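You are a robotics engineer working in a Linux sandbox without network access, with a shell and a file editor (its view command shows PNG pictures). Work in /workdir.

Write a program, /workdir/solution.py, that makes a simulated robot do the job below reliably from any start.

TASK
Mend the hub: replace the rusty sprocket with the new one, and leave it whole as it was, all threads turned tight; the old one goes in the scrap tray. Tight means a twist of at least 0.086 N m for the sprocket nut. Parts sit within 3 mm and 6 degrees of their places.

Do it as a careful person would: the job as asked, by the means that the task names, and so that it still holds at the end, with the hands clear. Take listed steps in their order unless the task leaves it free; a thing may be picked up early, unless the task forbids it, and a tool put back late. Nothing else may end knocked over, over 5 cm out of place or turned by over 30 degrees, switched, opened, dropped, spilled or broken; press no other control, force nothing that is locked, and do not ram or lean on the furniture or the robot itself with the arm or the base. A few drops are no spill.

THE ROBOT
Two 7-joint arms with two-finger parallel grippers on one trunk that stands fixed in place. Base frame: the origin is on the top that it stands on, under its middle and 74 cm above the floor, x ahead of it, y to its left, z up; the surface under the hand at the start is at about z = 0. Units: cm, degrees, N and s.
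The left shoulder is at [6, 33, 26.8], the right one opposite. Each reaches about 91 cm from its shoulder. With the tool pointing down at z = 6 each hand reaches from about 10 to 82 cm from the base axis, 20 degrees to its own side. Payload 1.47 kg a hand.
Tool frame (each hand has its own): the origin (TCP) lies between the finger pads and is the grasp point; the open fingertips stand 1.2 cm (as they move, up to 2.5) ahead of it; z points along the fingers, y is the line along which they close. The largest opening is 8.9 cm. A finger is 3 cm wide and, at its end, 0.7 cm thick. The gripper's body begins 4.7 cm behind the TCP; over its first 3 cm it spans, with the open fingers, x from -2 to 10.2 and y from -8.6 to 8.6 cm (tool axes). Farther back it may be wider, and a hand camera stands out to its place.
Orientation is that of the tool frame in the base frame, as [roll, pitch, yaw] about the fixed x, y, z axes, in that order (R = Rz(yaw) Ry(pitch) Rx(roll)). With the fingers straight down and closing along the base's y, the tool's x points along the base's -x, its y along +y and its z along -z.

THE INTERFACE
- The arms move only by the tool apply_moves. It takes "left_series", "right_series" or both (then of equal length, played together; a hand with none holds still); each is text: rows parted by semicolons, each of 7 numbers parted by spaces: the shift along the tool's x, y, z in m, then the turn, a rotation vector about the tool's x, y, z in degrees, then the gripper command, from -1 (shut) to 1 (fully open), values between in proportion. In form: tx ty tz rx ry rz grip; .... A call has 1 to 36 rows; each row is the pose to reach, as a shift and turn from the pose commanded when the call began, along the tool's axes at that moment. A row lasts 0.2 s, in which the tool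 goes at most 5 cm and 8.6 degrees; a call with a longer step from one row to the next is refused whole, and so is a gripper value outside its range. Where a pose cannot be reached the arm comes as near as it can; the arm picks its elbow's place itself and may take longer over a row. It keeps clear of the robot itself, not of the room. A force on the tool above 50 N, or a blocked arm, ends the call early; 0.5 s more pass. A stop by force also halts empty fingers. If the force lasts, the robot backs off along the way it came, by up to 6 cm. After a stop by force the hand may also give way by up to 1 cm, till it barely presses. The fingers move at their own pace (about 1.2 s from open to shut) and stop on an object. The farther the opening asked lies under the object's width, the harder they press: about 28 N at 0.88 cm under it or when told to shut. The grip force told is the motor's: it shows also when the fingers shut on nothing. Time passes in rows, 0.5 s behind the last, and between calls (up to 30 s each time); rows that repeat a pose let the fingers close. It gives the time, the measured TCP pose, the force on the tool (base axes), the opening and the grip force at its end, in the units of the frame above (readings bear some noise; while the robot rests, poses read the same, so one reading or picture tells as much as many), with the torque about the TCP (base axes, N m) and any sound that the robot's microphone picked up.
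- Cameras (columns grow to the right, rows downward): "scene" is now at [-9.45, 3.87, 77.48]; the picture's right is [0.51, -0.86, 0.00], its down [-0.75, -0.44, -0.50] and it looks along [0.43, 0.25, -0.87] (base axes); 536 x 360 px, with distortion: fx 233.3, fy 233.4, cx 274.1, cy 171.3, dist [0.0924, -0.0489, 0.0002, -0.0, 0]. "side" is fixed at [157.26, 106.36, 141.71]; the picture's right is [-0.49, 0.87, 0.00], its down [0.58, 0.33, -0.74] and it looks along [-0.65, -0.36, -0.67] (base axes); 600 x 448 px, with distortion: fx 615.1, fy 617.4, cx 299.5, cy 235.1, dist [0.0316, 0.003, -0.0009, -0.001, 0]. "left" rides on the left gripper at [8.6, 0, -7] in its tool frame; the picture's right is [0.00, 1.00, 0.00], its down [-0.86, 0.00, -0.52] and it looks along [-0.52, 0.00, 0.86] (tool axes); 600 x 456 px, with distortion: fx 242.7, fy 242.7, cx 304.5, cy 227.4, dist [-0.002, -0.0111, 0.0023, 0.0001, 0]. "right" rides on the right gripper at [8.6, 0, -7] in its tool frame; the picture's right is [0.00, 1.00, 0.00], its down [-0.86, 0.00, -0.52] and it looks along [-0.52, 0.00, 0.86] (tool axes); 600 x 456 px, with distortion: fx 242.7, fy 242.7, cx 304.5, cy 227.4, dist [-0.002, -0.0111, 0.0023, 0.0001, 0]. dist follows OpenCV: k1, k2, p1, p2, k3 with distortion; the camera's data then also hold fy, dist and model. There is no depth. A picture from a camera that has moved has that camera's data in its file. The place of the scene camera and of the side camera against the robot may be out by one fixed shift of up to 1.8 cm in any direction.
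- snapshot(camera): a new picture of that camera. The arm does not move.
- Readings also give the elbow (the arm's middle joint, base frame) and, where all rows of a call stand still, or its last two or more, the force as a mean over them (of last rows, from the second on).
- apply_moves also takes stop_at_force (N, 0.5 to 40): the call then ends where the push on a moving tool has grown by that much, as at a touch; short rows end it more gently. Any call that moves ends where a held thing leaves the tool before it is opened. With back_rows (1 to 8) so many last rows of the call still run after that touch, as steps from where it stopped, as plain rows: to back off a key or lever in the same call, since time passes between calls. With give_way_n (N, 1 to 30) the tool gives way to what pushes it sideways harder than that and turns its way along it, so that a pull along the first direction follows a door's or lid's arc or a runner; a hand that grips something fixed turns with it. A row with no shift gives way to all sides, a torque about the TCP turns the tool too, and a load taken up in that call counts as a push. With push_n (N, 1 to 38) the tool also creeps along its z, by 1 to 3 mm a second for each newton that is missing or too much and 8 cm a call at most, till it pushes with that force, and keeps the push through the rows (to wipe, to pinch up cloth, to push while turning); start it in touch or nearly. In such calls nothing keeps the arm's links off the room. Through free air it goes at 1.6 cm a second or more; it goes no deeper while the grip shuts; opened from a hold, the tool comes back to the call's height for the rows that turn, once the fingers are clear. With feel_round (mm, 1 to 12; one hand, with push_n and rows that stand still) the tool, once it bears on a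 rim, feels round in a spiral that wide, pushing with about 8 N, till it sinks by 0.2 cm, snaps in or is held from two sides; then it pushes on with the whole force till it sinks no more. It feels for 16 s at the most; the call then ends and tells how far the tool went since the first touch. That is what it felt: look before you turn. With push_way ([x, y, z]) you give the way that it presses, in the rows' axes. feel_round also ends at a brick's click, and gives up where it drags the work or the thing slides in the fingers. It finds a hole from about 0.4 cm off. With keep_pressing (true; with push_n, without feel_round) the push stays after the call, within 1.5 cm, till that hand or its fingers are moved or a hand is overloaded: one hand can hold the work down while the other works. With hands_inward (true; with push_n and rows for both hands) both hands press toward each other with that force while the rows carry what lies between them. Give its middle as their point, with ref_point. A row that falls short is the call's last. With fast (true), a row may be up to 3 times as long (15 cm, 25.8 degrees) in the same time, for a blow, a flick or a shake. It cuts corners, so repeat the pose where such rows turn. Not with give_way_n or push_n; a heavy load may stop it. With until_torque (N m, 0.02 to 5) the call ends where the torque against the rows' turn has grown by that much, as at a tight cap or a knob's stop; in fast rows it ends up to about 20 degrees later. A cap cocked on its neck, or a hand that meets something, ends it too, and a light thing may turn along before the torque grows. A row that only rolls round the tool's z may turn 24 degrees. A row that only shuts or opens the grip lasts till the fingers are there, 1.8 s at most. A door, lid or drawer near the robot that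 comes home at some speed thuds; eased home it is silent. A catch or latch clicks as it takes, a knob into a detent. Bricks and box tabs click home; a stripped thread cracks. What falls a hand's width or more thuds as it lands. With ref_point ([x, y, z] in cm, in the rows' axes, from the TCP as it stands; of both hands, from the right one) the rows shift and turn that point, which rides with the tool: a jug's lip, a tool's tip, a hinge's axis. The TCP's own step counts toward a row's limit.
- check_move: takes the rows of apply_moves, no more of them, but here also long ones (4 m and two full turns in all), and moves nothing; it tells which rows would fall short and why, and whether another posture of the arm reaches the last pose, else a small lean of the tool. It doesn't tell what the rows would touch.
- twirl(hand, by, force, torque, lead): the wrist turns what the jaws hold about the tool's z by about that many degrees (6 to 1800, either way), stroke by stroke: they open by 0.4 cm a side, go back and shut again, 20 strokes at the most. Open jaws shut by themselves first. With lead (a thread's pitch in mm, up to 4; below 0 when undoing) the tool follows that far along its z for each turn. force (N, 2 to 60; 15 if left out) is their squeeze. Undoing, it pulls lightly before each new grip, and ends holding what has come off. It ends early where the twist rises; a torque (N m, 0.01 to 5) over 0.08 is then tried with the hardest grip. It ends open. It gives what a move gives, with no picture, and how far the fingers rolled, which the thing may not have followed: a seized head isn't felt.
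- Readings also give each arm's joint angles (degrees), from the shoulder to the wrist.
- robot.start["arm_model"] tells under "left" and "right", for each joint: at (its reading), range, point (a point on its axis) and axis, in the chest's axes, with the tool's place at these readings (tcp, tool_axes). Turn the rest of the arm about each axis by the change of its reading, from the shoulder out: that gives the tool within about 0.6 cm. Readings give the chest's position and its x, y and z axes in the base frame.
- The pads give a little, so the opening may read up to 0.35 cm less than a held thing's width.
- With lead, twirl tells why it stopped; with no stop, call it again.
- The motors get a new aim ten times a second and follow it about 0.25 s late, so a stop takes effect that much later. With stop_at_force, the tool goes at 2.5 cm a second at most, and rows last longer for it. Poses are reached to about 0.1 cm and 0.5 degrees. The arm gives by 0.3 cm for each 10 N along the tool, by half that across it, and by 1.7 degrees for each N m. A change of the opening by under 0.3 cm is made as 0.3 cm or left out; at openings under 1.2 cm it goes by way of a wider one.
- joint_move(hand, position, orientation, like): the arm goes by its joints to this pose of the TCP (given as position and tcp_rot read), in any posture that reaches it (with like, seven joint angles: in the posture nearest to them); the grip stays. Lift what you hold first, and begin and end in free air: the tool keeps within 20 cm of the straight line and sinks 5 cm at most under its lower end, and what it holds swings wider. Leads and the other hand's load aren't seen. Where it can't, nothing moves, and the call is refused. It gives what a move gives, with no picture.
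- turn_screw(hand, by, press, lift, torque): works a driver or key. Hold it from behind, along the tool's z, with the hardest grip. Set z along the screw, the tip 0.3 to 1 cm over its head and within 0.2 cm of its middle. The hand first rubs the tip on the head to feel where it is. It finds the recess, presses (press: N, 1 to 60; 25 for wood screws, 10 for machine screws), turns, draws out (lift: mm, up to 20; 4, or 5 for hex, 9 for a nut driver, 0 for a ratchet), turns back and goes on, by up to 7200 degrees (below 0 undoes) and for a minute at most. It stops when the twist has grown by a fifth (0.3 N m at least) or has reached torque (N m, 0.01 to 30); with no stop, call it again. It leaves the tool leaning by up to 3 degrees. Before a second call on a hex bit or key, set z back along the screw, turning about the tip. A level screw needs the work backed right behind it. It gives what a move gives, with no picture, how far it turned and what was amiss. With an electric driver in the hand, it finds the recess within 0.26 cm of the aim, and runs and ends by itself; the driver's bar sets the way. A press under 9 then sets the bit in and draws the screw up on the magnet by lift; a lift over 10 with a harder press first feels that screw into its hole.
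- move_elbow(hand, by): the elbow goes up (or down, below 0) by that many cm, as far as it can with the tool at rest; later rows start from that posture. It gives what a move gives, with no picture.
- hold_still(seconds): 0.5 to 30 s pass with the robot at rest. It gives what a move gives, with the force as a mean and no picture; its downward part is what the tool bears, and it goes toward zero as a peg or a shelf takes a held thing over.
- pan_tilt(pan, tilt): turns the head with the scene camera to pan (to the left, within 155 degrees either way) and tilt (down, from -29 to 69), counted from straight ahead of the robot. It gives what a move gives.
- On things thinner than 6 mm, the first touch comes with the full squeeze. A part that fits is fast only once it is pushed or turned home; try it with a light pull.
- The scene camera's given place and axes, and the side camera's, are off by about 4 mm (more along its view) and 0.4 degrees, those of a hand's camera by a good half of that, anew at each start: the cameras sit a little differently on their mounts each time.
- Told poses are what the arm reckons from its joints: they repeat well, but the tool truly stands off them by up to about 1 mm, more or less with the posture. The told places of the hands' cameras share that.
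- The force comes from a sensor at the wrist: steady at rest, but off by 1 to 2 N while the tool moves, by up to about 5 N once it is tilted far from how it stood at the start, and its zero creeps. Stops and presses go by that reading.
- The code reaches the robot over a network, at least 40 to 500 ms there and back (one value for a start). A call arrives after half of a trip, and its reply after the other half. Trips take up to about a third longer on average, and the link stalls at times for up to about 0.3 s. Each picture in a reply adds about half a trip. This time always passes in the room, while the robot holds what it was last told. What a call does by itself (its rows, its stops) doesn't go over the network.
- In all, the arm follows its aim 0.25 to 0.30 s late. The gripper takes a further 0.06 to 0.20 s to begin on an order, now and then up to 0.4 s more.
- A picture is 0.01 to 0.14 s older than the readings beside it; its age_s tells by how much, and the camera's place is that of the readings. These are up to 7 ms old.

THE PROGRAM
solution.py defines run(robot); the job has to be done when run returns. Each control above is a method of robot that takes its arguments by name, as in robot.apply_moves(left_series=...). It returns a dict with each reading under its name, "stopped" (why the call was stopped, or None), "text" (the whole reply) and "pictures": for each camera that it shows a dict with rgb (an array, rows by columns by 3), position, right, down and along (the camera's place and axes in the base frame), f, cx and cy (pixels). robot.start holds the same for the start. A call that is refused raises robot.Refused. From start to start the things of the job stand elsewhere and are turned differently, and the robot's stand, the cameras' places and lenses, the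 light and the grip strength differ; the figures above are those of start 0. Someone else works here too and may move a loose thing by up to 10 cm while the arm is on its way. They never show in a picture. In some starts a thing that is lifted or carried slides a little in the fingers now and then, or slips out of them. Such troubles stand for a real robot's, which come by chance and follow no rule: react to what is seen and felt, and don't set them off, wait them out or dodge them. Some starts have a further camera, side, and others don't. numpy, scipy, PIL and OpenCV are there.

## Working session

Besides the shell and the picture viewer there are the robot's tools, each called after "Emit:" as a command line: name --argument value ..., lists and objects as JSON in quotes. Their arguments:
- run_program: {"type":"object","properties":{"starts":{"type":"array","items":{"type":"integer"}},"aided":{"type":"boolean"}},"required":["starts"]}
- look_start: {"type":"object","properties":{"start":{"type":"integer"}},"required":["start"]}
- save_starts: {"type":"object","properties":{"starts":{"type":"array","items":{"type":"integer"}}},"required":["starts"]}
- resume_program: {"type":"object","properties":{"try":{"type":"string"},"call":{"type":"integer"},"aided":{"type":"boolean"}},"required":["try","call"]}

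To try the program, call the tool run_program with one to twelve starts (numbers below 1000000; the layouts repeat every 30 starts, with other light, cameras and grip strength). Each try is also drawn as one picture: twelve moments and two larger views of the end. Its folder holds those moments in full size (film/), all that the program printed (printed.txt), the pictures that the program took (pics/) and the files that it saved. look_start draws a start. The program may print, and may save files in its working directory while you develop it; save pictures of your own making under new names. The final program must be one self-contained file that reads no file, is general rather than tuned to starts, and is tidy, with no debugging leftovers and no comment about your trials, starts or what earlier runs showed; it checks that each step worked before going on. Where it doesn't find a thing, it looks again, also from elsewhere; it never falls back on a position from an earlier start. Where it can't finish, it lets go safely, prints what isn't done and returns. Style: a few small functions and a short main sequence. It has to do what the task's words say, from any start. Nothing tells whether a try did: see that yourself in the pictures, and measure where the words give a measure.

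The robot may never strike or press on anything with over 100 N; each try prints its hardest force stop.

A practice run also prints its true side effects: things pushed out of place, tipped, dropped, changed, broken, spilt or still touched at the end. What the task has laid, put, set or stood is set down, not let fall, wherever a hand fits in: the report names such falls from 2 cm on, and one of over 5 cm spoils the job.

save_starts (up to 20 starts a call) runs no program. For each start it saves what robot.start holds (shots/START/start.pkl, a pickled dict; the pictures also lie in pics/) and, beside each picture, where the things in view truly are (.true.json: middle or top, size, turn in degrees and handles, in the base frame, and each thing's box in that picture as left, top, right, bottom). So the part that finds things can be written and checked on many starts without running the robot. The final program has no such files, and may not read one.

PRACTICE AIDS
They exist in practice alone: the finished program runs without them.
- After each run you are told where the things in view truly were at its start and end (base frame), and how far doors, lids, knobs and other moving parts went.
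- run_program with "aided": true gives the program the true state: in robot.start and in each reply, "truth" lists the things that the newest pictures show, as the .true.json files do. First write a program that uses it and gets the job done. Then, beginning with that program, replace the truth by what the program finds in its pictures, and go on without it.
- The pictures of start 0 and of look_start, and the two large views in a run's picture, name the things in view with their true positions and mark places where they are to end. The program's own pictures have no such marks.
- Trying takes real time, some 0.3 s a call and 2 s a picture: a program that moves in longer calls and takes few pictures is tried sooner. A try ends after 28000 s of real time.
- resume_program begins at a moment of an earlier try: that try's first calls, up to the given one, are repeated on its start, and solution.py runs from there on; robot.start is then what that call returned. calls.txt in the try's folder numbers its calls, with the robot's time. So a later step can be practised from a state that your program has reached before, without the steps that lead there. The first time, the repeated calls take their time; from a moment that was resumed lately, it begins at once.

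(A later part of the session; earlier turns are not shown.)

```bash
cd /workdir; cat > lay.py <<'E'
import pickle,json,glob,numpy as np
for s in range(30):
    d=pickle.load(open(f'shots/{s}/start.pkl','rb'))
    T={}
    for f in glob.glob(f'shots/{s}/pics/*.true.json'):
        for t in json.load(open(f))['things']:
            T[(t['name'],tuple(t.get('centre',t.get('top'))))]=t
    print('==',s,d['left_position'],d['left_tcp_rot'],d['right_position'],d['right_tcp_rot'],d['head pan, tilt'],d['chest position'],list(d['pictures']), d['pictures']['left']['rgb'].shape, d['pictures']['left']['f'])
    for k in sorted(T):
        t=T[k]
        if k[0]=='scrap':continue
        print('   ',k[0],k[1],t['size'],t['yaw'],t.get('foot_top_z'))
E
python3 lay.py
```

```text
== 0 [36.92, 52.39, 31.19] [-180.0, 0.0, -180.0] [31.89, 2.6, 37.46] [180.0, 0.0, 180.0] [30.6, 60.1] [-0.0, 0.01, 26.81] ['scene', 'right', 'left', 'side'] (456, 600, 3) 242.7
    leaflet (60.7, 9.4, 13.3) [42.0, 19.3, 26.5] -129.0 [0.0, 26.5]
    new sprocket (17.6, 13.2, 2.0) [15.2, 15.2, 0.7] -136.0 [1.6, 2.3]
    rusty sprocket (30.8, 32.8, 9.2) [15.2, 15.2, 0.7] -135.0 [8.8, 9.5]
    scrap tray (47.9, 53.2, 1.8) [21.0, 21.0, 3.5] -134.0 [0.0, 3.5]
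    sprocket nut (26.3, 32.8, 10.0) [1.7, 1.7, 1.0] -135.0 [9.5, 10.5]
    sprocket nut (30.8, 28.3, 10.0) [1.7, 1.7, 1.0] -135.0 [9.5, 10.5]
    sprocket nut (30.8, 37.3, 10.0) [1.7, 1.7, 1.0] -135.0 [9.5, 10.5]
    sprocket nut (35.3, 32.8, 10.0) [1.7, 1.7, 1.0] -135.0 [9.5, 10.5]
    sprocket rest (17.6, 13.2, 0.8) [17.0, 9.4, 1.6] -136.0 [0.0, 1.6]
== 1 [34.75, 44.27, 39.9] [-180.0, 0.0, -180.0] [39.12, 1.3, 38.43] [-180.0, 0.0, -180.0] [28.5, 59.6] [0.0, 0.01, 26.8] ['scene', 'right', 'left'] (456, 600, 3) 242.7
    leaflet (66.5, 13.4, 13.3) [42.0, 19.3, 26.5] -134.0 [0.0, 26.5]
    new sprocket (22.3, 11.5, 2.0) [15.2, 15.2, 0.7] -153.0 [1.6, 2.3]
    rusty sprocket (30.8, 32.8, 9.2) [15.2, 15.2, 0.7] -135.0 [8.8, 9.5]
    scrap tray (44.4, 56.0, 1.8) [21.0, 21.0, 3.5] -168.0 [0.0, 3.5]
    sprocket nut (26.3, 32.8, 10.0) [1.7, 1.7, 1.0] -135.0 [9.5, 10.5]
    sprocket nut (30.8, 28.3, 10.0) [1.7, 1.7, 1.0] -135.0 [9.5, 10.5]
    sprocket nut (30.8, 37.3, 10.0) [1.7, 1.7, 1.0] -135.0 [9.5, 10.5]
    sprocket nut (35.3, 32.8, 10.0) [1.7, 1.7, 1.0] -135.0 [9.5, 10.5]
    sprocket rest (22.3, 11.5, 0.8) [17.0, 9.4, 1.6] -153.0 [0.0, 1.6]
== 2 [46.2, -2.4, 31.63] [-180.0, 0.0, 180.0] [39.78, -50.27, 33.17] [180.0, 0.1, 180.0] [-17.3, 61.3] [-0.01, 0.01, 26.79] ['scene', 'right', 'left', 'side'] (456, 600, 3) 242.7
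    leaflet (58.2, -10.2, 13.3) [42.0, 19.3, 26.5] -48.0 [0.0, 26.5]
    new sprocket (48.4, -38.9, 2.0) [15.2, 15.2, 0.7] -85.0 [1.6, 2.3]
    rusty sprocket (30.8, -32.8, 9.2) [15.2, 15.2, 0.7] -45.0 [8.8, 9.5]
    scrap tray (21.1, -6.4, 1.8) [21.0, 21.0, 3.5] -48.0 [0.0, 3.5]
    sprocket nut (26.3, -32.8, 10.0) [1.7, 1.7, 1.0] -45.0 [9.5, 10.5]
    sprocket nut (30.8, -37.3, 10.0) [1.7, 1.7, 1.0] -45.0 [9.5, 10.5]
    sprocket nut (30.8, -28.3, 10.0) [1.7, 1.7, 1.0] -45.0 [9.5, 10.5]
    sprocket nut (35.3, -32.8, 10.0) [1.7, 1.7, 1.0] -45.0 [9.5, 10.5]
    sprocket rest (48.4, -38.9, 0.8) [17.0, 9.4, 1.6] -85.0 [0.0, 1.6]
== 3 [37.84, 51.75, 29.58] [180.0, 0.0, 180.0] [46.22, 2.25, 35.65] [-180.0, 0.0, -180.0] [20.2, 61.2] [0.01, -0.01, 26.8] ['scene', 'right', 'left', 'side'] (456, 600, 3) 242.7
    leaflet (57.0, 16.6, 13.3) [42.0, 19.3, 26.5] -131.0 [0.0, 26.5]
    new sprocket (18.8, 14.5, 2.0) [15.2, 15.2, 0.7] -146.0 [1.6, 2.3]
    rusty sprocket (30.8, 32.8, 9.2) [15.2, 15.2, 0.7] -135.0 [8.8, 9.5]
    scrap tray (52.5, 47.9, 1.8) [21.0, 21.0, 3.5] -142.0 [0.0, 3.5]
    sprocket nut (26.3, 32.8, 10.0) [1.7, 1.7, 1.0] -135.0 [9.5, 10.5]
    sprocket nut (30.8, 28.3, 10.0) [1.7, 1.7, 1.0] -135.0 [9.5, 10.5]
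    sprocket nut (30.8, 37.3, 10.0) [1.7, 1.7, 1.0] -135.0 [9.5, 10.5]
    sprocket nut (35.3, 32.8, 10.0) [1.7, 1.7, 1.0] -135.0 [9.5, 10.5]
== 4 [31.58, -5.35, 39.59] [-180.0, -0.1, -180.0] [36.91, -52.19, 36.17] [-180.0, 0.0, -180.0] [-19.0, 61.1] [-0.01, 0.01, 26.79] ['scene', 'right', 'left'] (456, 600, 3) 242.7
    leaflet (58.5, -6.6, 13.3) [42.0, 19.3, 26.5] -40.0 [0.0, 26.5]
    new sprocket (45.2, -52.0, 2.0) [15.2, 15.2, 0.7] -80.0 [1.6, 2.3]
    rusty sprocket (30.8, -32.8, 9.2) [15.2, 15.2, 0.7] -45.0 [8.8, 9.5]
    scrap tray (24.4, -10.7, 1.8) [21.0, 21.0, 3.5] -70.0 [0.0, 3.5]
    sprocket nut (26.3, -32.8, 10.0) [1.7, 1.7, 1.0] -45.0 [9.5, 10.5]
    sprocket nut (30.8, -37.3, 10.0) [1.7, 1.7, 1.0] -45.0 [9.5, 10.5]
    sprocket nut (30.8, -28.3, 10.0) [1.7, 1.7, 1.0] -45.0 [9.5, 10.5]
    sprocket nut (35.3, -32.8, 10.0) [1.7, 1.7, 1.0] -45.0 [9.5, 10.5]
    sprocket rest (45.2, -52.0, 0.8) [17.0, 9.4, 1.6] -80.0 [0.0, 1.6]
== 5 [38.95, 48.06, 32.91] [-180.0, 0.0, -179.9] [39.08, 2.39, 37.94] [-179.9, 0.0, -180.0] [8.1, 65.3] [-0.0, -0.02, 26.81] ['scene', 'right', 'left'] (456, 600, 3) 242.7
    leaflet (58.4, 4.9, 13.3) [42.0, 19.3, 26.5] -103.0 [0.0, 26.5]
    new sprocket (21.8, -9.8, 2.0) [15.2, 15.2, 0.7] -65.0 [1.6, 2.3]
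    rusty sprocket (18.6, 15.0, 9.2) [15.2, 15.2, 0.7] -90.0 [8.8, 9.5]
    scrap tray (31.7, 36.1, 1.8) [21.0, 21.0, 3.5] -89.0 [0.0, 3.5]
    sprocket nut (15.4, 11.8, 10.0) [1.7, 1.7, 1.0] -90.0 [9.5, 10.5]
    sprocket nut (15.4, 18.2, 10.0) [1.7, 1.7, 1.0] -90.0 [9.5, 10.5]
    sprocket nut (21.8, 11.8, 10.0) [1.7, 1.7, 1.0] -90.0 [9.5, 10.5]
    sprocket nut (21.8, 18.2, 10.0) [1.7, 1.7, 1.0] -90.0 [9.5, 10.5]
    sprocket rest (21.8, -9.8, 0.8) [17.0, 9.4, 1.6] -65.0 [0.0, 1.6]
== 6 [46.24, -2.03, 29.57] [180.0, 0.0, -179.9] [39.06, -51.07, 30.11] [-180.0, -0.1, -179.9] [-14.0, 59.5] [0.0, 0.0, 26.8] ['scene', 'right', 'left', 'side'] (456, 600, 3) 242.7
    leaflet (28.5, -53.9, 13.3) [42.0, 19.3, 26.5] 129.0 [0.0, 26.5]
    new sprocket (27.2, 2.7, 2.0) [15.2, 15.2, 0.7] 156.0 [1.6, 2.3]
    rusty sprocket (39.9, -23.7, 9.2) [15.2, 15.2, 0.7] 135.0 [8.8, 9.5]
    scrap tray (58.3, -37.6, 1.8) [21.0, 21.0, 3.5] 134.0 [0.0, 3.5]
    sprocket nut (35.4, -23.7, 10.0) [1.7, 1.7, 1.0] 135.0 [9.5, 10.5]
    sprocket nut (39.9, -28.2, 10.0) [1.7, 1.7, 1.0] 135.0 [9.5, 10.5]
    sprocket nut (39.9, -19.2, 10.0) [1.7, 1.7, 1.0] 135.0 [9.5, 10.5]
    sprocket nut (44.4, -23.7, 10.0) [1.7, 1.7, 1.0] 135.0 [9.5, 10.5]
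    sprocket rest (27.2, 2.7, 0.8) [17.0, 9.4, 1.6] 156.0 [0.0, 1.6]
== 7 [38.64, -6.39, 30.27] [-180.0, 0.0, 180.0] [32.12, -43.87, 39.42] [180.0, -0.1, -180.0] [-28.3, 62.1] [-0.01, 0.01, 26.79] ['scene', 'right', 'left'] (456, 600, 3) 242.7
    leaflet (63.4, -10.0, 13.3) [42.0, 19.3, 26.5] -34.0 [0.0, 26.5]
    new sprocket (44.4, -56.2, 2.0) [15.2, 15.2, 0.7] -8.0 [1.6, 2.3]
    rusty sprocket (30.8, -32.8, 9.2) [15.2, 15.2, 0.7] -45.0 [8.8, 9.5]
    scrap tray (21.6, -5.8, 1.8) [21.0, 21.0, 3.5] -44.0 [0.0, 3.5]
    sprocket nut (26.3, -32.8, 10.0) [1.7, 1.7, 1.0] -45.0 [9.5, 10.5]
    sprocket nut (30.8, -37.3, 10.0) [1.7, 1.7, 1.0] -45.0 [9.5, 10.5]
    sprocket nut (30.8, -28.3, 10.0) [1.7, 1.7, 1.0] -45.0 [9.5, 10.5]
    sprocket nut (35.3, -32.8, 10.0) [1.7, 1.7, 1.0] -45.0 [9.5, 10.5]
    sprocket rest (44.4, -56.2, 0.8) [17.0, 9.4, 1.6] -8.0 [0.0, 1.6]
== 8 [39.35, 53.59, 34.19] [-180.0, 0.0, 180.0] [38.38, 7.83, 32.72] [179.9, 0.1, 180.0] [25.1, 60.9] [0.0, 0.01, 26.8] ['scene', 'right', 'left', 'side'] (456, 600, 3) 242.7
    leaflet (63.2, 14.8, 13.3) [42.0, 19.3, 26.5] -140.0 [0.0, 26.5]
    new sprocket (22.9, 6.5, 2.0) [15.2, 15.2, 0.7] -164.0 [1.6, 2.3]
    rusty sprocket (30.8, 32.8, 9.2) [15.2, 15.2, 0.7] -135.0 [8.8, 9.5]
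    scrap tray (46.0, 59.7, 1.8) [21.0, 21.0, 3.5] -134.0 [0.0, 3.5]
    sprocket nut (26.3, 32.8, 10.0) [1.7, 1.7, 1.0] -135.0 [9.5, 10.5]
    sprocket nut (30.8, 28.3, 10.0) [1.7, 1.7, 1.0] -135.0 [9.5, 10.5]
    sprocket nut (30.8, 37.3, 10.0) [1.7, 1.7, 1.0] -135.0 [9.5, 10.5]
    sprocket nut (35.3, 32.8, 10.0) [1.7, 1.7, 1.0] -135.0 [9.5, 10.5]
    sprocket rest (22.9, 6.5, 0.8) [17.0, 9.4, 1.6] -164.0 [0.0, 1.6]
== 9 [37.45, 53.92, 30.31] [-180.0, 0.0, 180.0] [49.71, 2.99, 31.5] [-180.0, -0.1, 180.0] [32.7, 57.7] [-0.01, -0.01, 26.8] ['scene', 'right', 'left'] (456, 600, 3) 242.7
    leaflet (54.3, 4.2, 13.3) [42.0, 19.3, 26.5] -143.0 [0.0, 26.5]
    new sprocket (27.4, 10.5, 2.0) [15.2, 15.2, 0.7] -118.0 [1.6, 2.3]
    rusty sprocket (30.8, 32.8, 9.2) [15.2, 15.2, 0.7] -135.0 [8.8, 9.5]
    scrap tray (47.1, 57.9, 1.8) [21.0, 21.0, 3.5] -143.0 [0.0, 3.5]
    sprocket nut (26.3, 32.8, 10.0) [1.7, 1.7, 1.0] -135.0 [9.5, 10.5]
    sprocket nut (30.8, 28.3, 10.0) [1.7, 1.7, 1.0] -135.0 [9.5, 10.5]
    sprocket nut (30.8, 37.3, 10.0) [1.7, 1.7, 1.0] -135.0 [9.5, 10.5]
    sprocket nut (35.3, 32.8, 10.0) [1.7, 1.7, 1.0] -135.0 [9.5, 10.5]
    sprocket rest (27.4, 10.5, 0.8) [17.0, 9.4, 1.6] -118.0 [0.0, 1.6]
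== 10 [38.75, 53.64, 35.82] [-180.0, 0.2, -179.8] [38.54, 6.67, 30.69] [180.0, 0.0, -180.0] [37.5, 55.3] [0.01, 0.01, 26.8] ['scene', 'right', 'left', 'side'] (456, 600, 3) 242.7
    leaflet (56.0, 12.5, 13.3) [42.0, 19.3, 26.5] -149.0 [0.0, 26.5]
    new sprocket (19.4, 14.9, 2.0) [15.2, 15.2, 0.7] -166.0 [1.6, 2.3]
    rusty sprocket (30.8, 32.8, 9.2) [15.2, 15.2, 0.7] -135.0 [8.8, 9.5]
    scrap tray (51.3, 52.7, 1.8) [21.0, 21.0, 3.5] -105.0 [0.0, 3.5]
    sprocket nut (26.3, 32.8, 10.0) [1.7, 1.7, 1.0] -135.0 [9.5, 10.5]
    sprocket nut (30.8, 28.3, 10.0) [1.7, 1.7, 1.0] -135.0 [9.5, 10.5]
    sprocket nut (30.8, 37.3, 10.0) [1.7, 1.7, 1.0] -135.0 [9.5, 10.5]
    sprocket nut (35.3, 32.8, 10.0) [1.7, 1.7, 1.0] -135.0 [9.5, 10.5]
    sprocket rest (19.4, 14.9, 0.8) [17.0, 9.4, 1.6] -166.0 [0.0, 1.6]
== 11 [32.41, 42.23, 37.27] [179.9, 0.0, 179.5] [31.79, 3.98, 39.63] [-180.0, 0.0, -180.0] [27.2, 62.3] [0.0, -0.0, 26.81] ['scene', 'right', 'left', 'side'] (456, 600, 3) 242.7
    leaflet (56.8, 8.7, 13.3) [42.0, 19.3, 26.5] -150.0 [0.0, 26.5]
    new sprocket (12.2, 15.3, 2.0) [15.2, 15.2, 0.7] -134.0 [1.6, 2.3]
    rusty sprocket (30.8, 32.8, 9.2) [15.2, 15.2, 0.7] -135.0 [8.8, 9.5]
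    scrap tray (44.5, 57.3, 1.8) [21.0, 21.0, 3.5] -134.0 [0.0, 3.5]
    sprocket nut (26.3, 32.8, 10.0) [1.7, 1.7, 1.0] -135.0 [9.5, 10.5]
    sprocket nut (30.8, 28.3, 10.0) [1.7, 1.7, 1.0] -135.0 [9.5, 10.5]
    sprocket nut (30.8, 37.3, 10.0) [1.7, 1.7, 1.0] -135.0 [9.5, 10.5]
    sprocket nut (35.3, 32.8, 10.0) [1.7, 1.7, 1.0] -135.0 [9.5, 10.5]
== 12 [38.65, -6.42, 32.82] [180.0, 0.0, -179.9] [34.81, -40.15, 39.5] [180.0, 0.0, 180.0] [-7.3, 61.0] [0.0, 0.0, 26.81] ['scene', 'right', 'left'] (456, 600, 3) 242.7
    leaflet (29.4, -53.9, 13.3) [42.0, 19.3, 26.5] 136.0 [0.0, 26.5]
    new sprocket (24.5, -3.2, 2.0) [15.2, 15.2, 0.7] 136.0 [1.6, 2.3]
    rusty sprocket (39.9, -23.7, 9.2) [15.2, 15.2, 0.7] 135.0 [8.8, 9.5]
    sprocket nut (35.4, -23.7, 10.0) [1.7, 1.7, 1.0] 135.0 [9.5, 10.5]
    sprocket nut (39.9, -28.2, 10.0) [1.7, 1.7, 1.0] 135.0 [9.5, 10.5]
    sprocket nut (39.9, -19.2, 10.0) [1.7, 1.7, 1.0] 135.0 [9.5, 10.5]
    sprocket nut (44.4, -23.7, 10.0) [1.7, 1.7, 1.0] 135.0 [9.5, 10.5]
    sprocket rest (24.5, -3.2, 0.8) [17.0, 9.4, 1.6] 136.0 [0.0, 1.6]
== 13 [36.64, 44.65, 32.89] [180.0, 0.1, -180.0] [38.5, 7.24, 34.21] [180.0, 0.0, -180.0] [37.6, 55.5] [0.01, 0.02, 26.79] ['scene', 'right', 'left'] (456, 600, 3) 242.7
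    leaflet (61.9, 6.9, 13.3) [42.0, 19.3, 26.5] -147.0 [0.0, 26.5]
    new sprocket (17.9, 16.7, 2.0) [15.2, 15.2, 0.7] -117.0 [1.6, 2.3]
    rusty sprocket (30.8, 32.8, 9.2) [15.2, 15.2, 0.7] -135.0 [8.8, 9.5]
    scrap tray (57.5, 49.0, 1.8) [21.0, 21.0, 3.5] -159.0 [0.0, 3.5]
    sprocket nut (26.3, 32.8, 10.0) [1.7, 1.7, 1.0] -135.0 [9.5, 10.5]
    sprocket nut (30.8, 28.3, 10.0) [1.7, 1.7, 1.0] -135.0 [9.5, 10.5]
    sprocket nut (30.8, 37.3, 10.0) [1.7, 1.7, 1.0] -135.0 [9.5, 10.5]
    sprocket nut (35.3, 32.8, 10.0) [1.7, 1.7, 1.0] -135.0 [9.5, 10.5]
    sprocket rest (17.9, 16.7, 0.8) [17.0, 9.4, 1.6] -117.0 [0.0, 1.6]
== 14 [39.74, 42.62, 30.12] [-180.0, 0.0, 179.9] [31.94, 2.53, 38.27] [-179.8, 0.1, -179.9] [16.1, 62.7] [0.0, 0.01, 26.82] ['scene', 'right', 'left'] (456, 600, 3) 242.7
    leaflet (61.0, 8.7, 13.3) [42.0, 19.3, 26.5] -142.0 [0.0, 26.5]
    new sprocket (19.8, 8.9, 2.0) [15.2, 15.2, 0.7] -104.0 [1.6, 2.3]
    rusty sprocket (30.8, 32.8, 9.2) [15.2, 15.2, 0.7] -135.0 [8.8, 9.5]
    scrap tray (53.7, 54.3, 1.8) [21.0, 21.0, 3.5] -165.0 [0.0, 3.5]
    sprocket nut (26.3, 32.8, 10.0) [1.7, 1.7, 1.0] -135.0 [9.5, 10.5]
    sprocket nut (30.8, 28.3, 10.0) [1.7, 1.7, 1.0] -135.0 [9.5, 10.5]
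    sprocket nut (30.8, 37.3, 10.0) [1.7, 1.7, 1.0] -135.0 [9.5, 10.5]
    sprocket nut (35.3, 32.8, 10.0) [1.7, 1.7, 1.0] -135.0 [9.5, 10.5]
    sprocket rest (19.8, 8.9, 0.8) [17.0, 9.4, 1.6] -104.0 [0.0, 1.6]
== 15 [38.87, 51.0, 31.57] [179.9, 0.1, -180.0] [46.27, 0.25, 34.24] [180.0, 0.1, -180.0] [59.6, 56.3] [0.0, -0.01, 26.8] ['scene', 'right', 'left', 'side'] (456, 600, 3) 242.7
    leaflet (60.9, 7.6, 13.3) [42.0, 19.3, 26.5] -132.0 [0.0, 26.5]
    new sprocket (16.4, 19.2, 2.0) [15.2, 15.2, 0.7] -119.0 [1.6, 2.3]
    rusty sprocket (30.8, 32.8, 9.2) [15.2, 15.2, 0.7] -135.0 [8.8, 9.5]
    scrap tray (46.5, 52.1, 1.8) [21.0, 21.0, 3.5] -156.0 [0.0, 3.5]
    sprocket nut (26.3, 32.8, 10.0) [1.7, 1.7, 1.0] -135.0 [9.5, 10.5]
    sprocket nut (30.8, 28.3, 10.0) [1.7, 1.7, 1.0] -135.0 [9.5, 10.5]
    sprocket nut (30.8, 37.3, 10.0) [1.7, 1.7, 1.0] -135.0 [9.5, 10.5]
    sprocket nut (35.3, 32.8, 10.0) [1.7, 1.7, 1.0] -135.0 [9.5, 10.5]
== 16 [40.48, 41.65, 34.47] [180.0, 0.0, -180.0] [39.04, 3.46, 29.83] [-180.0, 0.0, 179.9] [21.5, 63.3] [-0.02, 0.02, 26.8] ['scene', 'right', 'left'] (456, 600, 3) 242.7
    leaflet (57.5, 12.4, 13.3) [42.0, 19.3, 26.5] -136.0 [0.0, 26.5]
    new sprocket (16.0, 9.6, 2.0) [15.2, 15.2, 0.7] -115.0 [1.6, 2.3]
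    rusty sprocket (30.8, 32.8, 9.2) [15.2, 15.2, 0.7] -135.0 [8.8, 9.5]
    scrap tray (47.3, 53.3, 1.8) [21.0, 21.0, 3.5] -148.0 [0.0, 3.5]
    sprocket nut (26.3, 32.8, 10.0) [1.7, 1.7, 1.0] -135.0 [9.5, 10.5]
    sprocket nut (30.8, 28.3, 10.0) [1.7, 1.7, 1.0] -135.0 [9.5, 10.5]
    sprocket nut (30.8, 37.3, 10.0) [1.7, 1.7, 1.0] -135.0 [9.5, 10.5]
    sprocket nut (35.3, 32.8, 10.0) [1.7, 1.7, 1.0] -135.0 [9.5, 10.5]
    sprocket rest (16.0, 9.6, 0.8) [17.0, 9.4, 1.6] -115.0 [0.0, 1.6]
== 17 [36.6, 49.89, 32.17] [180.0, -0.1, 180.0] [46.2, 3.0, 33.84] [-180.0, 0.0, -180.0] [18.9, 63.0] [-0.02, -0.0, 26.79] ['scene', 'right', 'left', 'side'] (456, 600, 3) 242.7
    leaflet (60.8, 20.0, 13.3) [42.0, 19.3, 26.5] -91.0 [0.0, 26.5]
    new sprocket (23.1, -14.3, 2.0) [15.2, 15.2, 0.7] -84.0 [1.6, 2.3]
    rusty sprocket (18.6, 15.0, 9.2) [15.2, 15.2, 0.7] -90.0 [8.8, 9.5]
    scrap tray (32.3, 40.8, 1.8) [21.0, 21.0, 3.5] -110.0 [0.0, 3.5]
    sprocket nut (15.4, 11.8, 10.0) [1.7, 1.7, 1.0] -90.0 [9.5, 10.5]
    sprocket nut (15.4, 18.2, 10.0) [1.7, 1.7, 1.0] -90.0 [9.5, 10.5]
    sprocket nut (21.8, 11.8, 10.0) [1.7, 1.7, 1.0] -90.0 [9.5, 10.5]
    sprocket nut (21.8, 18.2, 10.0) [1.7, 1.7, 1.0] -90.0 [9.5, 10.5]
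    sprocket rest (23.1, -14.3, 0.8) [17.0, 9.4, 1.6] -84.0 [0.0, 1.6]
== 18 [46.25, -0.75, 29.64] [179.9, 0.1, -179.9] [31.49, -48.57, 29.79] [-180.0, 0.0, 180.0] [-24.9, 61.7] [0.0, 0.0, 26.81] ['scene', 'right', 'left'] (456, 600, 3) 242.7
    leaflet (63.5, -4.9, 13.3) [42.0, 19.3, 26.5] -43.0 [0.0, 26.5]
    new sprocket (37.6, -52.2, 2.0) [15.2, 15.2, 0.7] -70.0 [1.6, 2.3]
    rusty sprocket (30.8, -32.8, 9.2) [15.2, 15.2, 0.7] -45.0 [8.8, 9.5]
    scrap tray (23.7, -8.7, 1.8) [21.0, 21.0, 3.5] -69.0 [0.0, 3.5]
    sprocket nut (26.3, -32.8, 10.0) [1.7, 1.7, 1.0] -45.0 [9.5, 10.5]
    sprocket nut (30.8, -37.3, 10.0) [1.7, 1.7, 1.0] -45.0 [9.5, 10.5]
    sprocket nut (30.8, -28.3, 10.0) [1.7, 1.7, 1.0] -45.0 [9.5, 10.5]
    sprocket nut (35.3, -32.8, 10.0) [1.7, 1.7, 1.0] -45.0 [9.5, 10.5]
    sprocket rest (37.6, -52.2, 0.8) [17.0, 9.4, 1.6] -70.0 [0.0, 1.6]
== 19 [31.87, 49.49, 39.99] [-180.0, -0.1, 179.9] [38.66, 5.93, 31.7] [180.0, 0.0, -180.0] [28.5, 60.6] [-0.01, 0.0, 26.8] ['scene', 'right', 'left', 'side'] (456, 600, 3) 242.7
    leaflet (56.4, 9.2, 13.3) [42.0, 19.3, 26.5] -136.0 [0.0, 26.5]
    new sprocket (16.0, 12.3, 2.0) [15.2, 15.2, 0.7] -174.0 [1.6, 2.3]
    rusty sprocket (30.8, 32.8, 9.2) [15.2, 15.2, 0.7] -135.0 [8.8, 9.5]
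    sprocket nut (26.3, 32.8, 10.0) [1.7, 1.7, 1.0] -135.0 [9.5, 10.5]
    sprocket nut (30.8, 28.3, 10.0) [1.7, 1.7, 1.0] -135.0 [9.5, 10.5]
    sprocket nut (30.8, 37.3, 10.0) [1.7, 1.7, 1.0] -135.0 [9.5, 10.5]
    sprocket nut (35.3, 32.8, 10.0) [1.7, 1.7, 1.0] -135.0 [9.5, 10.5]
    sprocket rest (16.0, 12.3, 0.8) [17.0, 9.4, 1.6] -174.0 [0.0, 1.6]
== 20 [31.96, -2.46, 40.01] [-180.0, 0.0, -180.0] [40.08, -45.84, 37.11] [179.9, -0.2, -179.9] [-23.3, 61.9] [0.01, 0.0, 26.79] ['scene', 'right', 'left', 'side'] (456, 600, 3) 242.7
    new sprocket (51.9, -40.8, 2.0) [15.2, 15.2, 0.7] -60.0 [1.6, 2.3]
    rusty sprocket (30.8, -32.8, 9.2) [15.2, 15.2, 0.7] -45.0 [8.8, 9.5]
    scrap tray (19.4, -10.0, 1.8) [21.0, 21.0, 3.5] -71.0 [0.0, 3.5]
    sprocket nut (26.3, -32.8, 10.0) [1.7, 1.7, 1.0] -45.0 [9.5, 10.5]
    sprocket nut (30.8, -37.3, 10.0) [1.7, 1.7, 1.0] -45.0 [9.5, 10.5]
    sprocket nut (30.8, -28.3, 10.0) [1.7, 1.7, 1.0] -45.0 [9.5, 10.5]
    sprocket nut (35.3, -32.8, 10.0) [1.7, 1.7, 1.0] -45.0 [9.5, 10.5]
    sprocket rest (51.9, -40.8, 0.8) [17.0, 9.4, 1.6] -60.0 [0.0, 1.6]
== 21 [46.29, -0.41, 33.42] [180.0, 0.0, 180.0] [42.62, -45.26, 35.36] [180.0, -0.1, 179.9] [-17.9, 57.3] [-0.02, 0.01, 26.8] ['scene', 'right', 'left'] (456, 600, 3) 242.7
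    leaflet (19.1, -63.8, 13.3) [42.0, 19.3, 26.5] 131.0 [0.0, 26.5]
    new sprocket (31.5, -4.0, 2.0) [15.2, 15.2, 0.7] 110.0 [1.6, 2.3]
    rusty sprocket (39.9, -23.7, 9.2) [15.2, 15.2, 0.7] 135.0 [8.8, 9.5]
    scrap tray (59.3, -41.0, 1.8) [21.0, 21.0, 3.5] 141.0 [0.0, 3.5]
    sprocket nut (35.4, -23.7, 10.0) [1.7, 1.7, 1.0] 135.0 [9.5, 10.5]
    sprocket nut (39.9, -28.2, 10.0) [1.7, 1.7, 1.0] 135.0 [9.5, 10.5]
    sprocket nut (39.9, -19.2, 10.0) [1.7, 1.7, 1.0] 135.0 [9.5, 10.5]
    sprocket nut (44.4, -23.7, 10.0) [1.7, 1.7, 1.0] 135.0 [9.5, 10.5]
    sprocket rest (31.5, -4.0, 0.8) [17.0, 9.4, 1.6] 110.0 [0.0, 1.6]
== 22 [33.12, 46.91, 37.99] [179.9, 0.2, -179.8] [39.18, 0.81, 39.08] [180.0, 0.0, 180.0] [6.6, 62.5] [-0.01, -0.0, 26.81] ['scene', 'right', 'left', 'side'] (456, 600, 3) 242.7
    leaflet (23.0, 56.9, 13.3) [42.0, 19.3, 26.5] 53.0 [0.0, 26.5]
    new sprocket (59.4, 46.7, 2.0) [15.2, 15.2, 0.7] 46.0 [1.6, 2.3]
    rusty sprocket (39.9, 23.8, 9.2) [15.2, 15.2, 0.7] 45.0 [8.8, 9.5]
    scrap tray (28.6, -1.3, 1.8) [21.0, 21.0, 3.5] 73.0 [0.0, 3.5]
    sprocket nut (35.4, 23.8, 10.0) [1.7, 1.7, 1.0] 45.0 [9.5, 10.5]
    sprocket nut (39.9, 19.3, 10.0) [1.7, 1.7, 1.0] 45.0 [9.5, 10.5]
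    sprocket nut (39.9, 28.3, 10.0) [1.7, 1.7, 1.0] 45.0 [9.5, 10.5]
    sprocket nut (44.4, 23.8, 10.0) [1.7, 1.7, 1.0] 45.0 [9.5, 10.5]
== 23 [41.17, 49.1, 32.61] [-180.0, 0.0, -180.0] [39.17, 1.4, 39.85] [180.0, 0.1, 179.9] [18.2, 61.2] [-0.01, -0.0, 26.77] ['scene', 'right', 'left'] (456, 600, 3) 242.7
    leaflet (62.7, 11.7, 13.3) [42.0, 19.3, 26.5] -130.0 [0.0, 26.5]
    new sprocket (21.3, 11.2, 2.0) [15.2, 15.2, 0.7] -112.0 [1.6, 2.3]
    rusty sprocket (30.8, 32.8, 9.2) [15.2, 15.2, 0.7] -135.0 [8.8, 9.5]
    scrap tray (55.3, 43.5, 1.8) [21.0, 21.0, 3.5] -168.0 [0.0, 3.5]
    sprocket nut (26.3, 32.8, 10.0) [1.7, 1.7, 1.0] -135.0 [9.5, 10.5]
    sprocket nut (30.8, 28.3, 10.0) [1.7, 1.7, 1.0] -135.0 [9.5, 10.5]
    sprocket nut (30.8, 37.3, 10.0) [1.7, 1.7, 1.0] -135.0 [9.5, 10.5]
    sprocket nut (35.3, 32.8, 10.0) [1.7, 1.7, 1.0] -135.0 [9.5, 10.5]
    sprocket rest (21.3, 11.2, 0.8) [17.0, 9.4, 1.6] -112.0 [0.0, 1.6]
== 24 [38.64, -6.4, 33.05] [-180.0, 0.0, -179.9] [36.75, -53.46, 30.66] [-179.9, 0.1, 180.0] [-14.5, 56.3] [-0.01, -0.01, 26.8] ['scene', 'right', 'left', 'side'] (456, 600, 3) 242.7
    leaflet (19.2, -61.8, 13.3) [42.0, 19.3, 26.5] 137.0 [0.0, 26.5]
    new sprocket (31.7, -1.6, 2.0) [15.2, 15.2, 0.7] 149.0 [1.6, 2.3]
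    rusty sprocket (39.9, -23.7, 9.2) [15.2, 15.2, 0.7] 135.0 [8.8, 9.5]
    scrap tray (66.0, -40.9, 1.8) [21.0, 21.0, 3.5] 141.0 [0.0, 3.5]
    sprocket nut (35.4, -23.7, 10.0) [1.7, 1.7, 1.0] 135.0 [9.5, 10.5]
    sprocket nut (39.9, -28.2, 10.0) [1.7, 1.7, 1.0] 135.0 [9.5, 10.5]
    sprocket nut (39.9, -19.2, 10.0) [1.7, 1.7, 1.0] 135.0 [9.5, 10.5]
    sprocket nut (44.4, -23.7, 10.0) [1.7, 1.7, 1.0] 135.0 [9.5, 10.5]
    sprocket rest (31.7, -1.6, 0.8) [17.0, 9.4, 1.6] 149.0 [0.0, 1.6]
== 25 [36.7, 45.22, 38.51] [180.0, 0.0, 180.0] [39.14, 2.26, 37.91] [-180.0, 0.1, 180.0] [28.1, 58.7] [0.01, 0.01, 26.8] ['scene', 'right', 'left', 'side'] (456, 600, 3) 242.7
    leaflet (58.6, 5.6, 13.3) [42.0, 19.3, 26.5] -127.0 [0.0, 26.5]
    new sprocket (24.9, 9.7, 2.0) [15.2, 15.2, 0.7] -143.0 [1.6, 2.3]
    rusty sprocket (30.8, 32.8, 9.2) [15.2, 15.2, 0.7] -135.0 [8.8, 9.5]
    scrap tray (41.5, 53.1, 1.8) [21.0, 21.0, 3.5] -122.0 [0.0, 3.5]
    sprocket nut (26.3, 32.8, 10.0) [1.7, 1.7, 1.0] -135.0 [9.5, 10.5]
    sprocket nut (30.8, 28.3, 10.0) [1.7, 1.7, 1.0] -135.0 [9.5, 10.5]
    sprocket nut (30.8, 37.3, 10.0) [1.7, 1.7, 1.0] -135.0 [9.5, 10.5]
    sprocket nut (35.3, 32.8, 10.0) [1.7, 1.7, 1.0] -135.0 [9.5, 10.5]
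    sprocket rest (24.9, 9.7, 0.8) [17.0, 9.4, 1.6] -143.0 [0.0, 1.6]
== 26 [36.92, 38.61, 35.98] [-180.0, 0.1, -180.0] [38.4, 7.54, 36.38] [179.9, 0.0, -180.0] [37.4, 60.2] [-0.02, 0.01, 26.79] ['scene', 'right', 'left', 'side'] (456, 600, 3) 242.7
    leaflet (54.9, 2.7, 13.3) [42.0, 19.3, 26.5] -149.0 [0.0, 26.5]
    new sprocket (21.5, 11.0, 2.0) [15.2, 15.2, 0.7] -118.0 [1.6, 2.3]
    rusty sprocket (30.8, 32.8, 9.2) [15.2, 15.2, 0.7] -135.0 [8.8, 9.5]
    scrap tray (43.6, 52.2, 1.8) [21.0, 21.0, 3.5] -133.0 [0.0, 3.5]
    sprocket nut (26.3, 32.8, 10.0) [1.7, 1.7, 1.0] -135.0 [9.5, 10.5]
    sprocket nut (30.8, 28.3, 10.0) [1.7, 1.7, 1.0] -135.0 [9.5, 10.5]
    sprocket nut (30.8, 37.3, 10.0) [1.7, 1.7, 1.0] -135.0 [9.5, 10.5]
    sprocket nut (35.3, 32.8, 10.0) [1.7, 1.7, 1.0] -135.0 [9.5, 10.5]
    sprocket rest (21.5, 11.0, 0.8) [17.0, 9.4, 1.6] -118.0 [0.0, 1.6]
== 27 [39.78, 49.6, 29.27] [179.8, 0.0, 179.8] [38.75, 5.26, 33.95] [-179.9, 0.0, 179.9] [33.2, 62.4] [0.0, -0.02, 26.79] ['scene', 'right', 'left'] (456, 600, 3) 242.7
    leaflet (48.9, 8.8, 13.3) [42.0, 19.3, 26.5] -132.0 [0.0, 26.5]
    new sprocket (11.0, 15.8, 2.0) [15.2, 15.2, 0.7] -141.0 [1.6, 2.3]
    rusty sprocket (30.8, 32.8, 9.2) [15.2, 15.2, 0.7] -135.0 [8.8, 9.5]
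    scrap tray (42.3, 54.6, 1.8) [21.0, 21.0, 3.5] -104.0 [0.0, 3.5]
    sprocket nut (26.3, 32.8, 10.0) [1.7, 1.7, 1.0] -135.0 [9.5, 10.5]
    sprocket nut (30.8, 28.3, 10.0) [1.7, 1.7, 1.0] -135.0 [9.5, 10.5]
    sprocket nut (30.8, 37.3, 10.0) [1.7, 1.7, 1.0] -135.0 [9.5, 10.5]
    sprocket nut (35.3, 32.8, 10.0) [1.7, 1.7, 1.0] -135.0 [9.5, 10.5]
    sprocket rest (11.0, 15.8, 0.8) [17.0, 9.4, 1.6] -141.0 [0.0, 1.6]
== 28 [33.79, 41.21, 37.92] [-180.0, -0.1, 179.8] [38.81, 5.33, 29.77] [-180.0, 0.0, 180.0] [43.3, 64.0] [-0.0, -0.0, 26.79] ['scene', 'right', 'left', 'side'] (456, 600, 3) 242.7
    leaflet (64.7, 10.0, 13.3) [42.0, 19.3, 26.5] -132.0 [0.0, 26.5]
    new sprocket (16.4, 6.8, 2.0) [15.2, 15.2, 0.7] -124.0 [1.6, 2.3]
    rusty sprocket (30.8, 32.8, 9.2) [15.2, 15.2, 0.7] -135.0 [8.8, 9.5]
    scrap tray (51.3, 55.3, 1.8) [21.0, 21.0, 3.5] -153.0 [0.0, 3.5]
    sprocket nut (26.3, 32.8, 10.0) [1.7, 1.7, 1.0] -135.0 [9.5, 10.5]
    sprocket nut (30.8, 28.3, 10.0) [1.7, 1.7, 1.0] -135.0 [9.5, 10.5]
    sprocket nut (30.8, 37.3, 10.0) [1.7, 1.7, 1.0] -135.0 [9.5, 10.5]
    sprocket nut (35.3, 32.8, 10.0) [1.7, 1.7, 1.0] -135.0 [9.5, 10.5]
    sprocket rest (16.4, 6.8, 0.8) [17.0, 9.4, 1.6] -124.0 [0.0, 1.6]
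== 29 [30.09, 46.19, 39.98] [-180.0, -0.1, -180.0] [38.99, 3.35, 29.11] [-179.9, 0.0, 180.0] [30.2, 61.1] [-0.0, -0.01, 26.8] ['scene', 'right', 'left'] (456, 600, 3) 242.7
    leaflet (50.1, -1.5, 13.3) [42.0, 19.3, 26.5] -154.0 [0.0, 26.5]
    new sprocket (17.2, 8.8, 2.0) [15.2, 15.2, 0.7] -166.0 [1.6, 2.3]
    rusty sprocket (30.8, 32.8, 9.2) [15.2, 15.2, 0.7] -135.0 [8.8, 9.5]
    sprocket nut (26.3, 32.8, 10.0) [1.7, 1.7, 1.0] -135.0 [9.5, 10.5]
    sprocket nut (30.8, 28.3, 10.0) [1.7, 1.7, 1.0] -135.0 [9.5, 10.5]
    sprocket nut (30.8, 37.3, 10.0) [1.7, 1.7, 1.0] -135.0 [9.5, 10.5]
    sprocket nut (35.3, 32.8, 10.0) [1.7, 1.7, 1.0] -135.0 [9.5, 10.5]
    sprocket rest (17.2, 8.8, 0.8) [17.0, 9.4, 1.6] -166.0 [0.0, 1.6]
```

```bash
cd /workdir; cat > mont.py <<'E'
import pickle,sys,numpy as np,cv2
def m(starts,out):
    rows=[]
    for s in starts:
        d=pickle.load(open(f'shots/{s}/start.pkl','rb'))
        ims=[cv2.resize(d['pictures'][c]['rgb'],(int(d['pictures'][c]['rgb'].shape[1]*400/d['pictures'][c]['rgb'].shape[0]),400)) for c in('scene','left','right')]
        r=np.hstack(ims); r=cv2.resize(r,(1650,400)); cv2.putText(r,str(s),(5,25),0,1,(255,255,0),2); rows.append(r)
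    cv2.imwrite(out,np.vstack(rows)[...,::-1])
m([2,5,6,22],'pics/m0.png')
m([4,12,17,27],'pics/m1.png')
E
python3 mont.py
```

```text
(no output)
```

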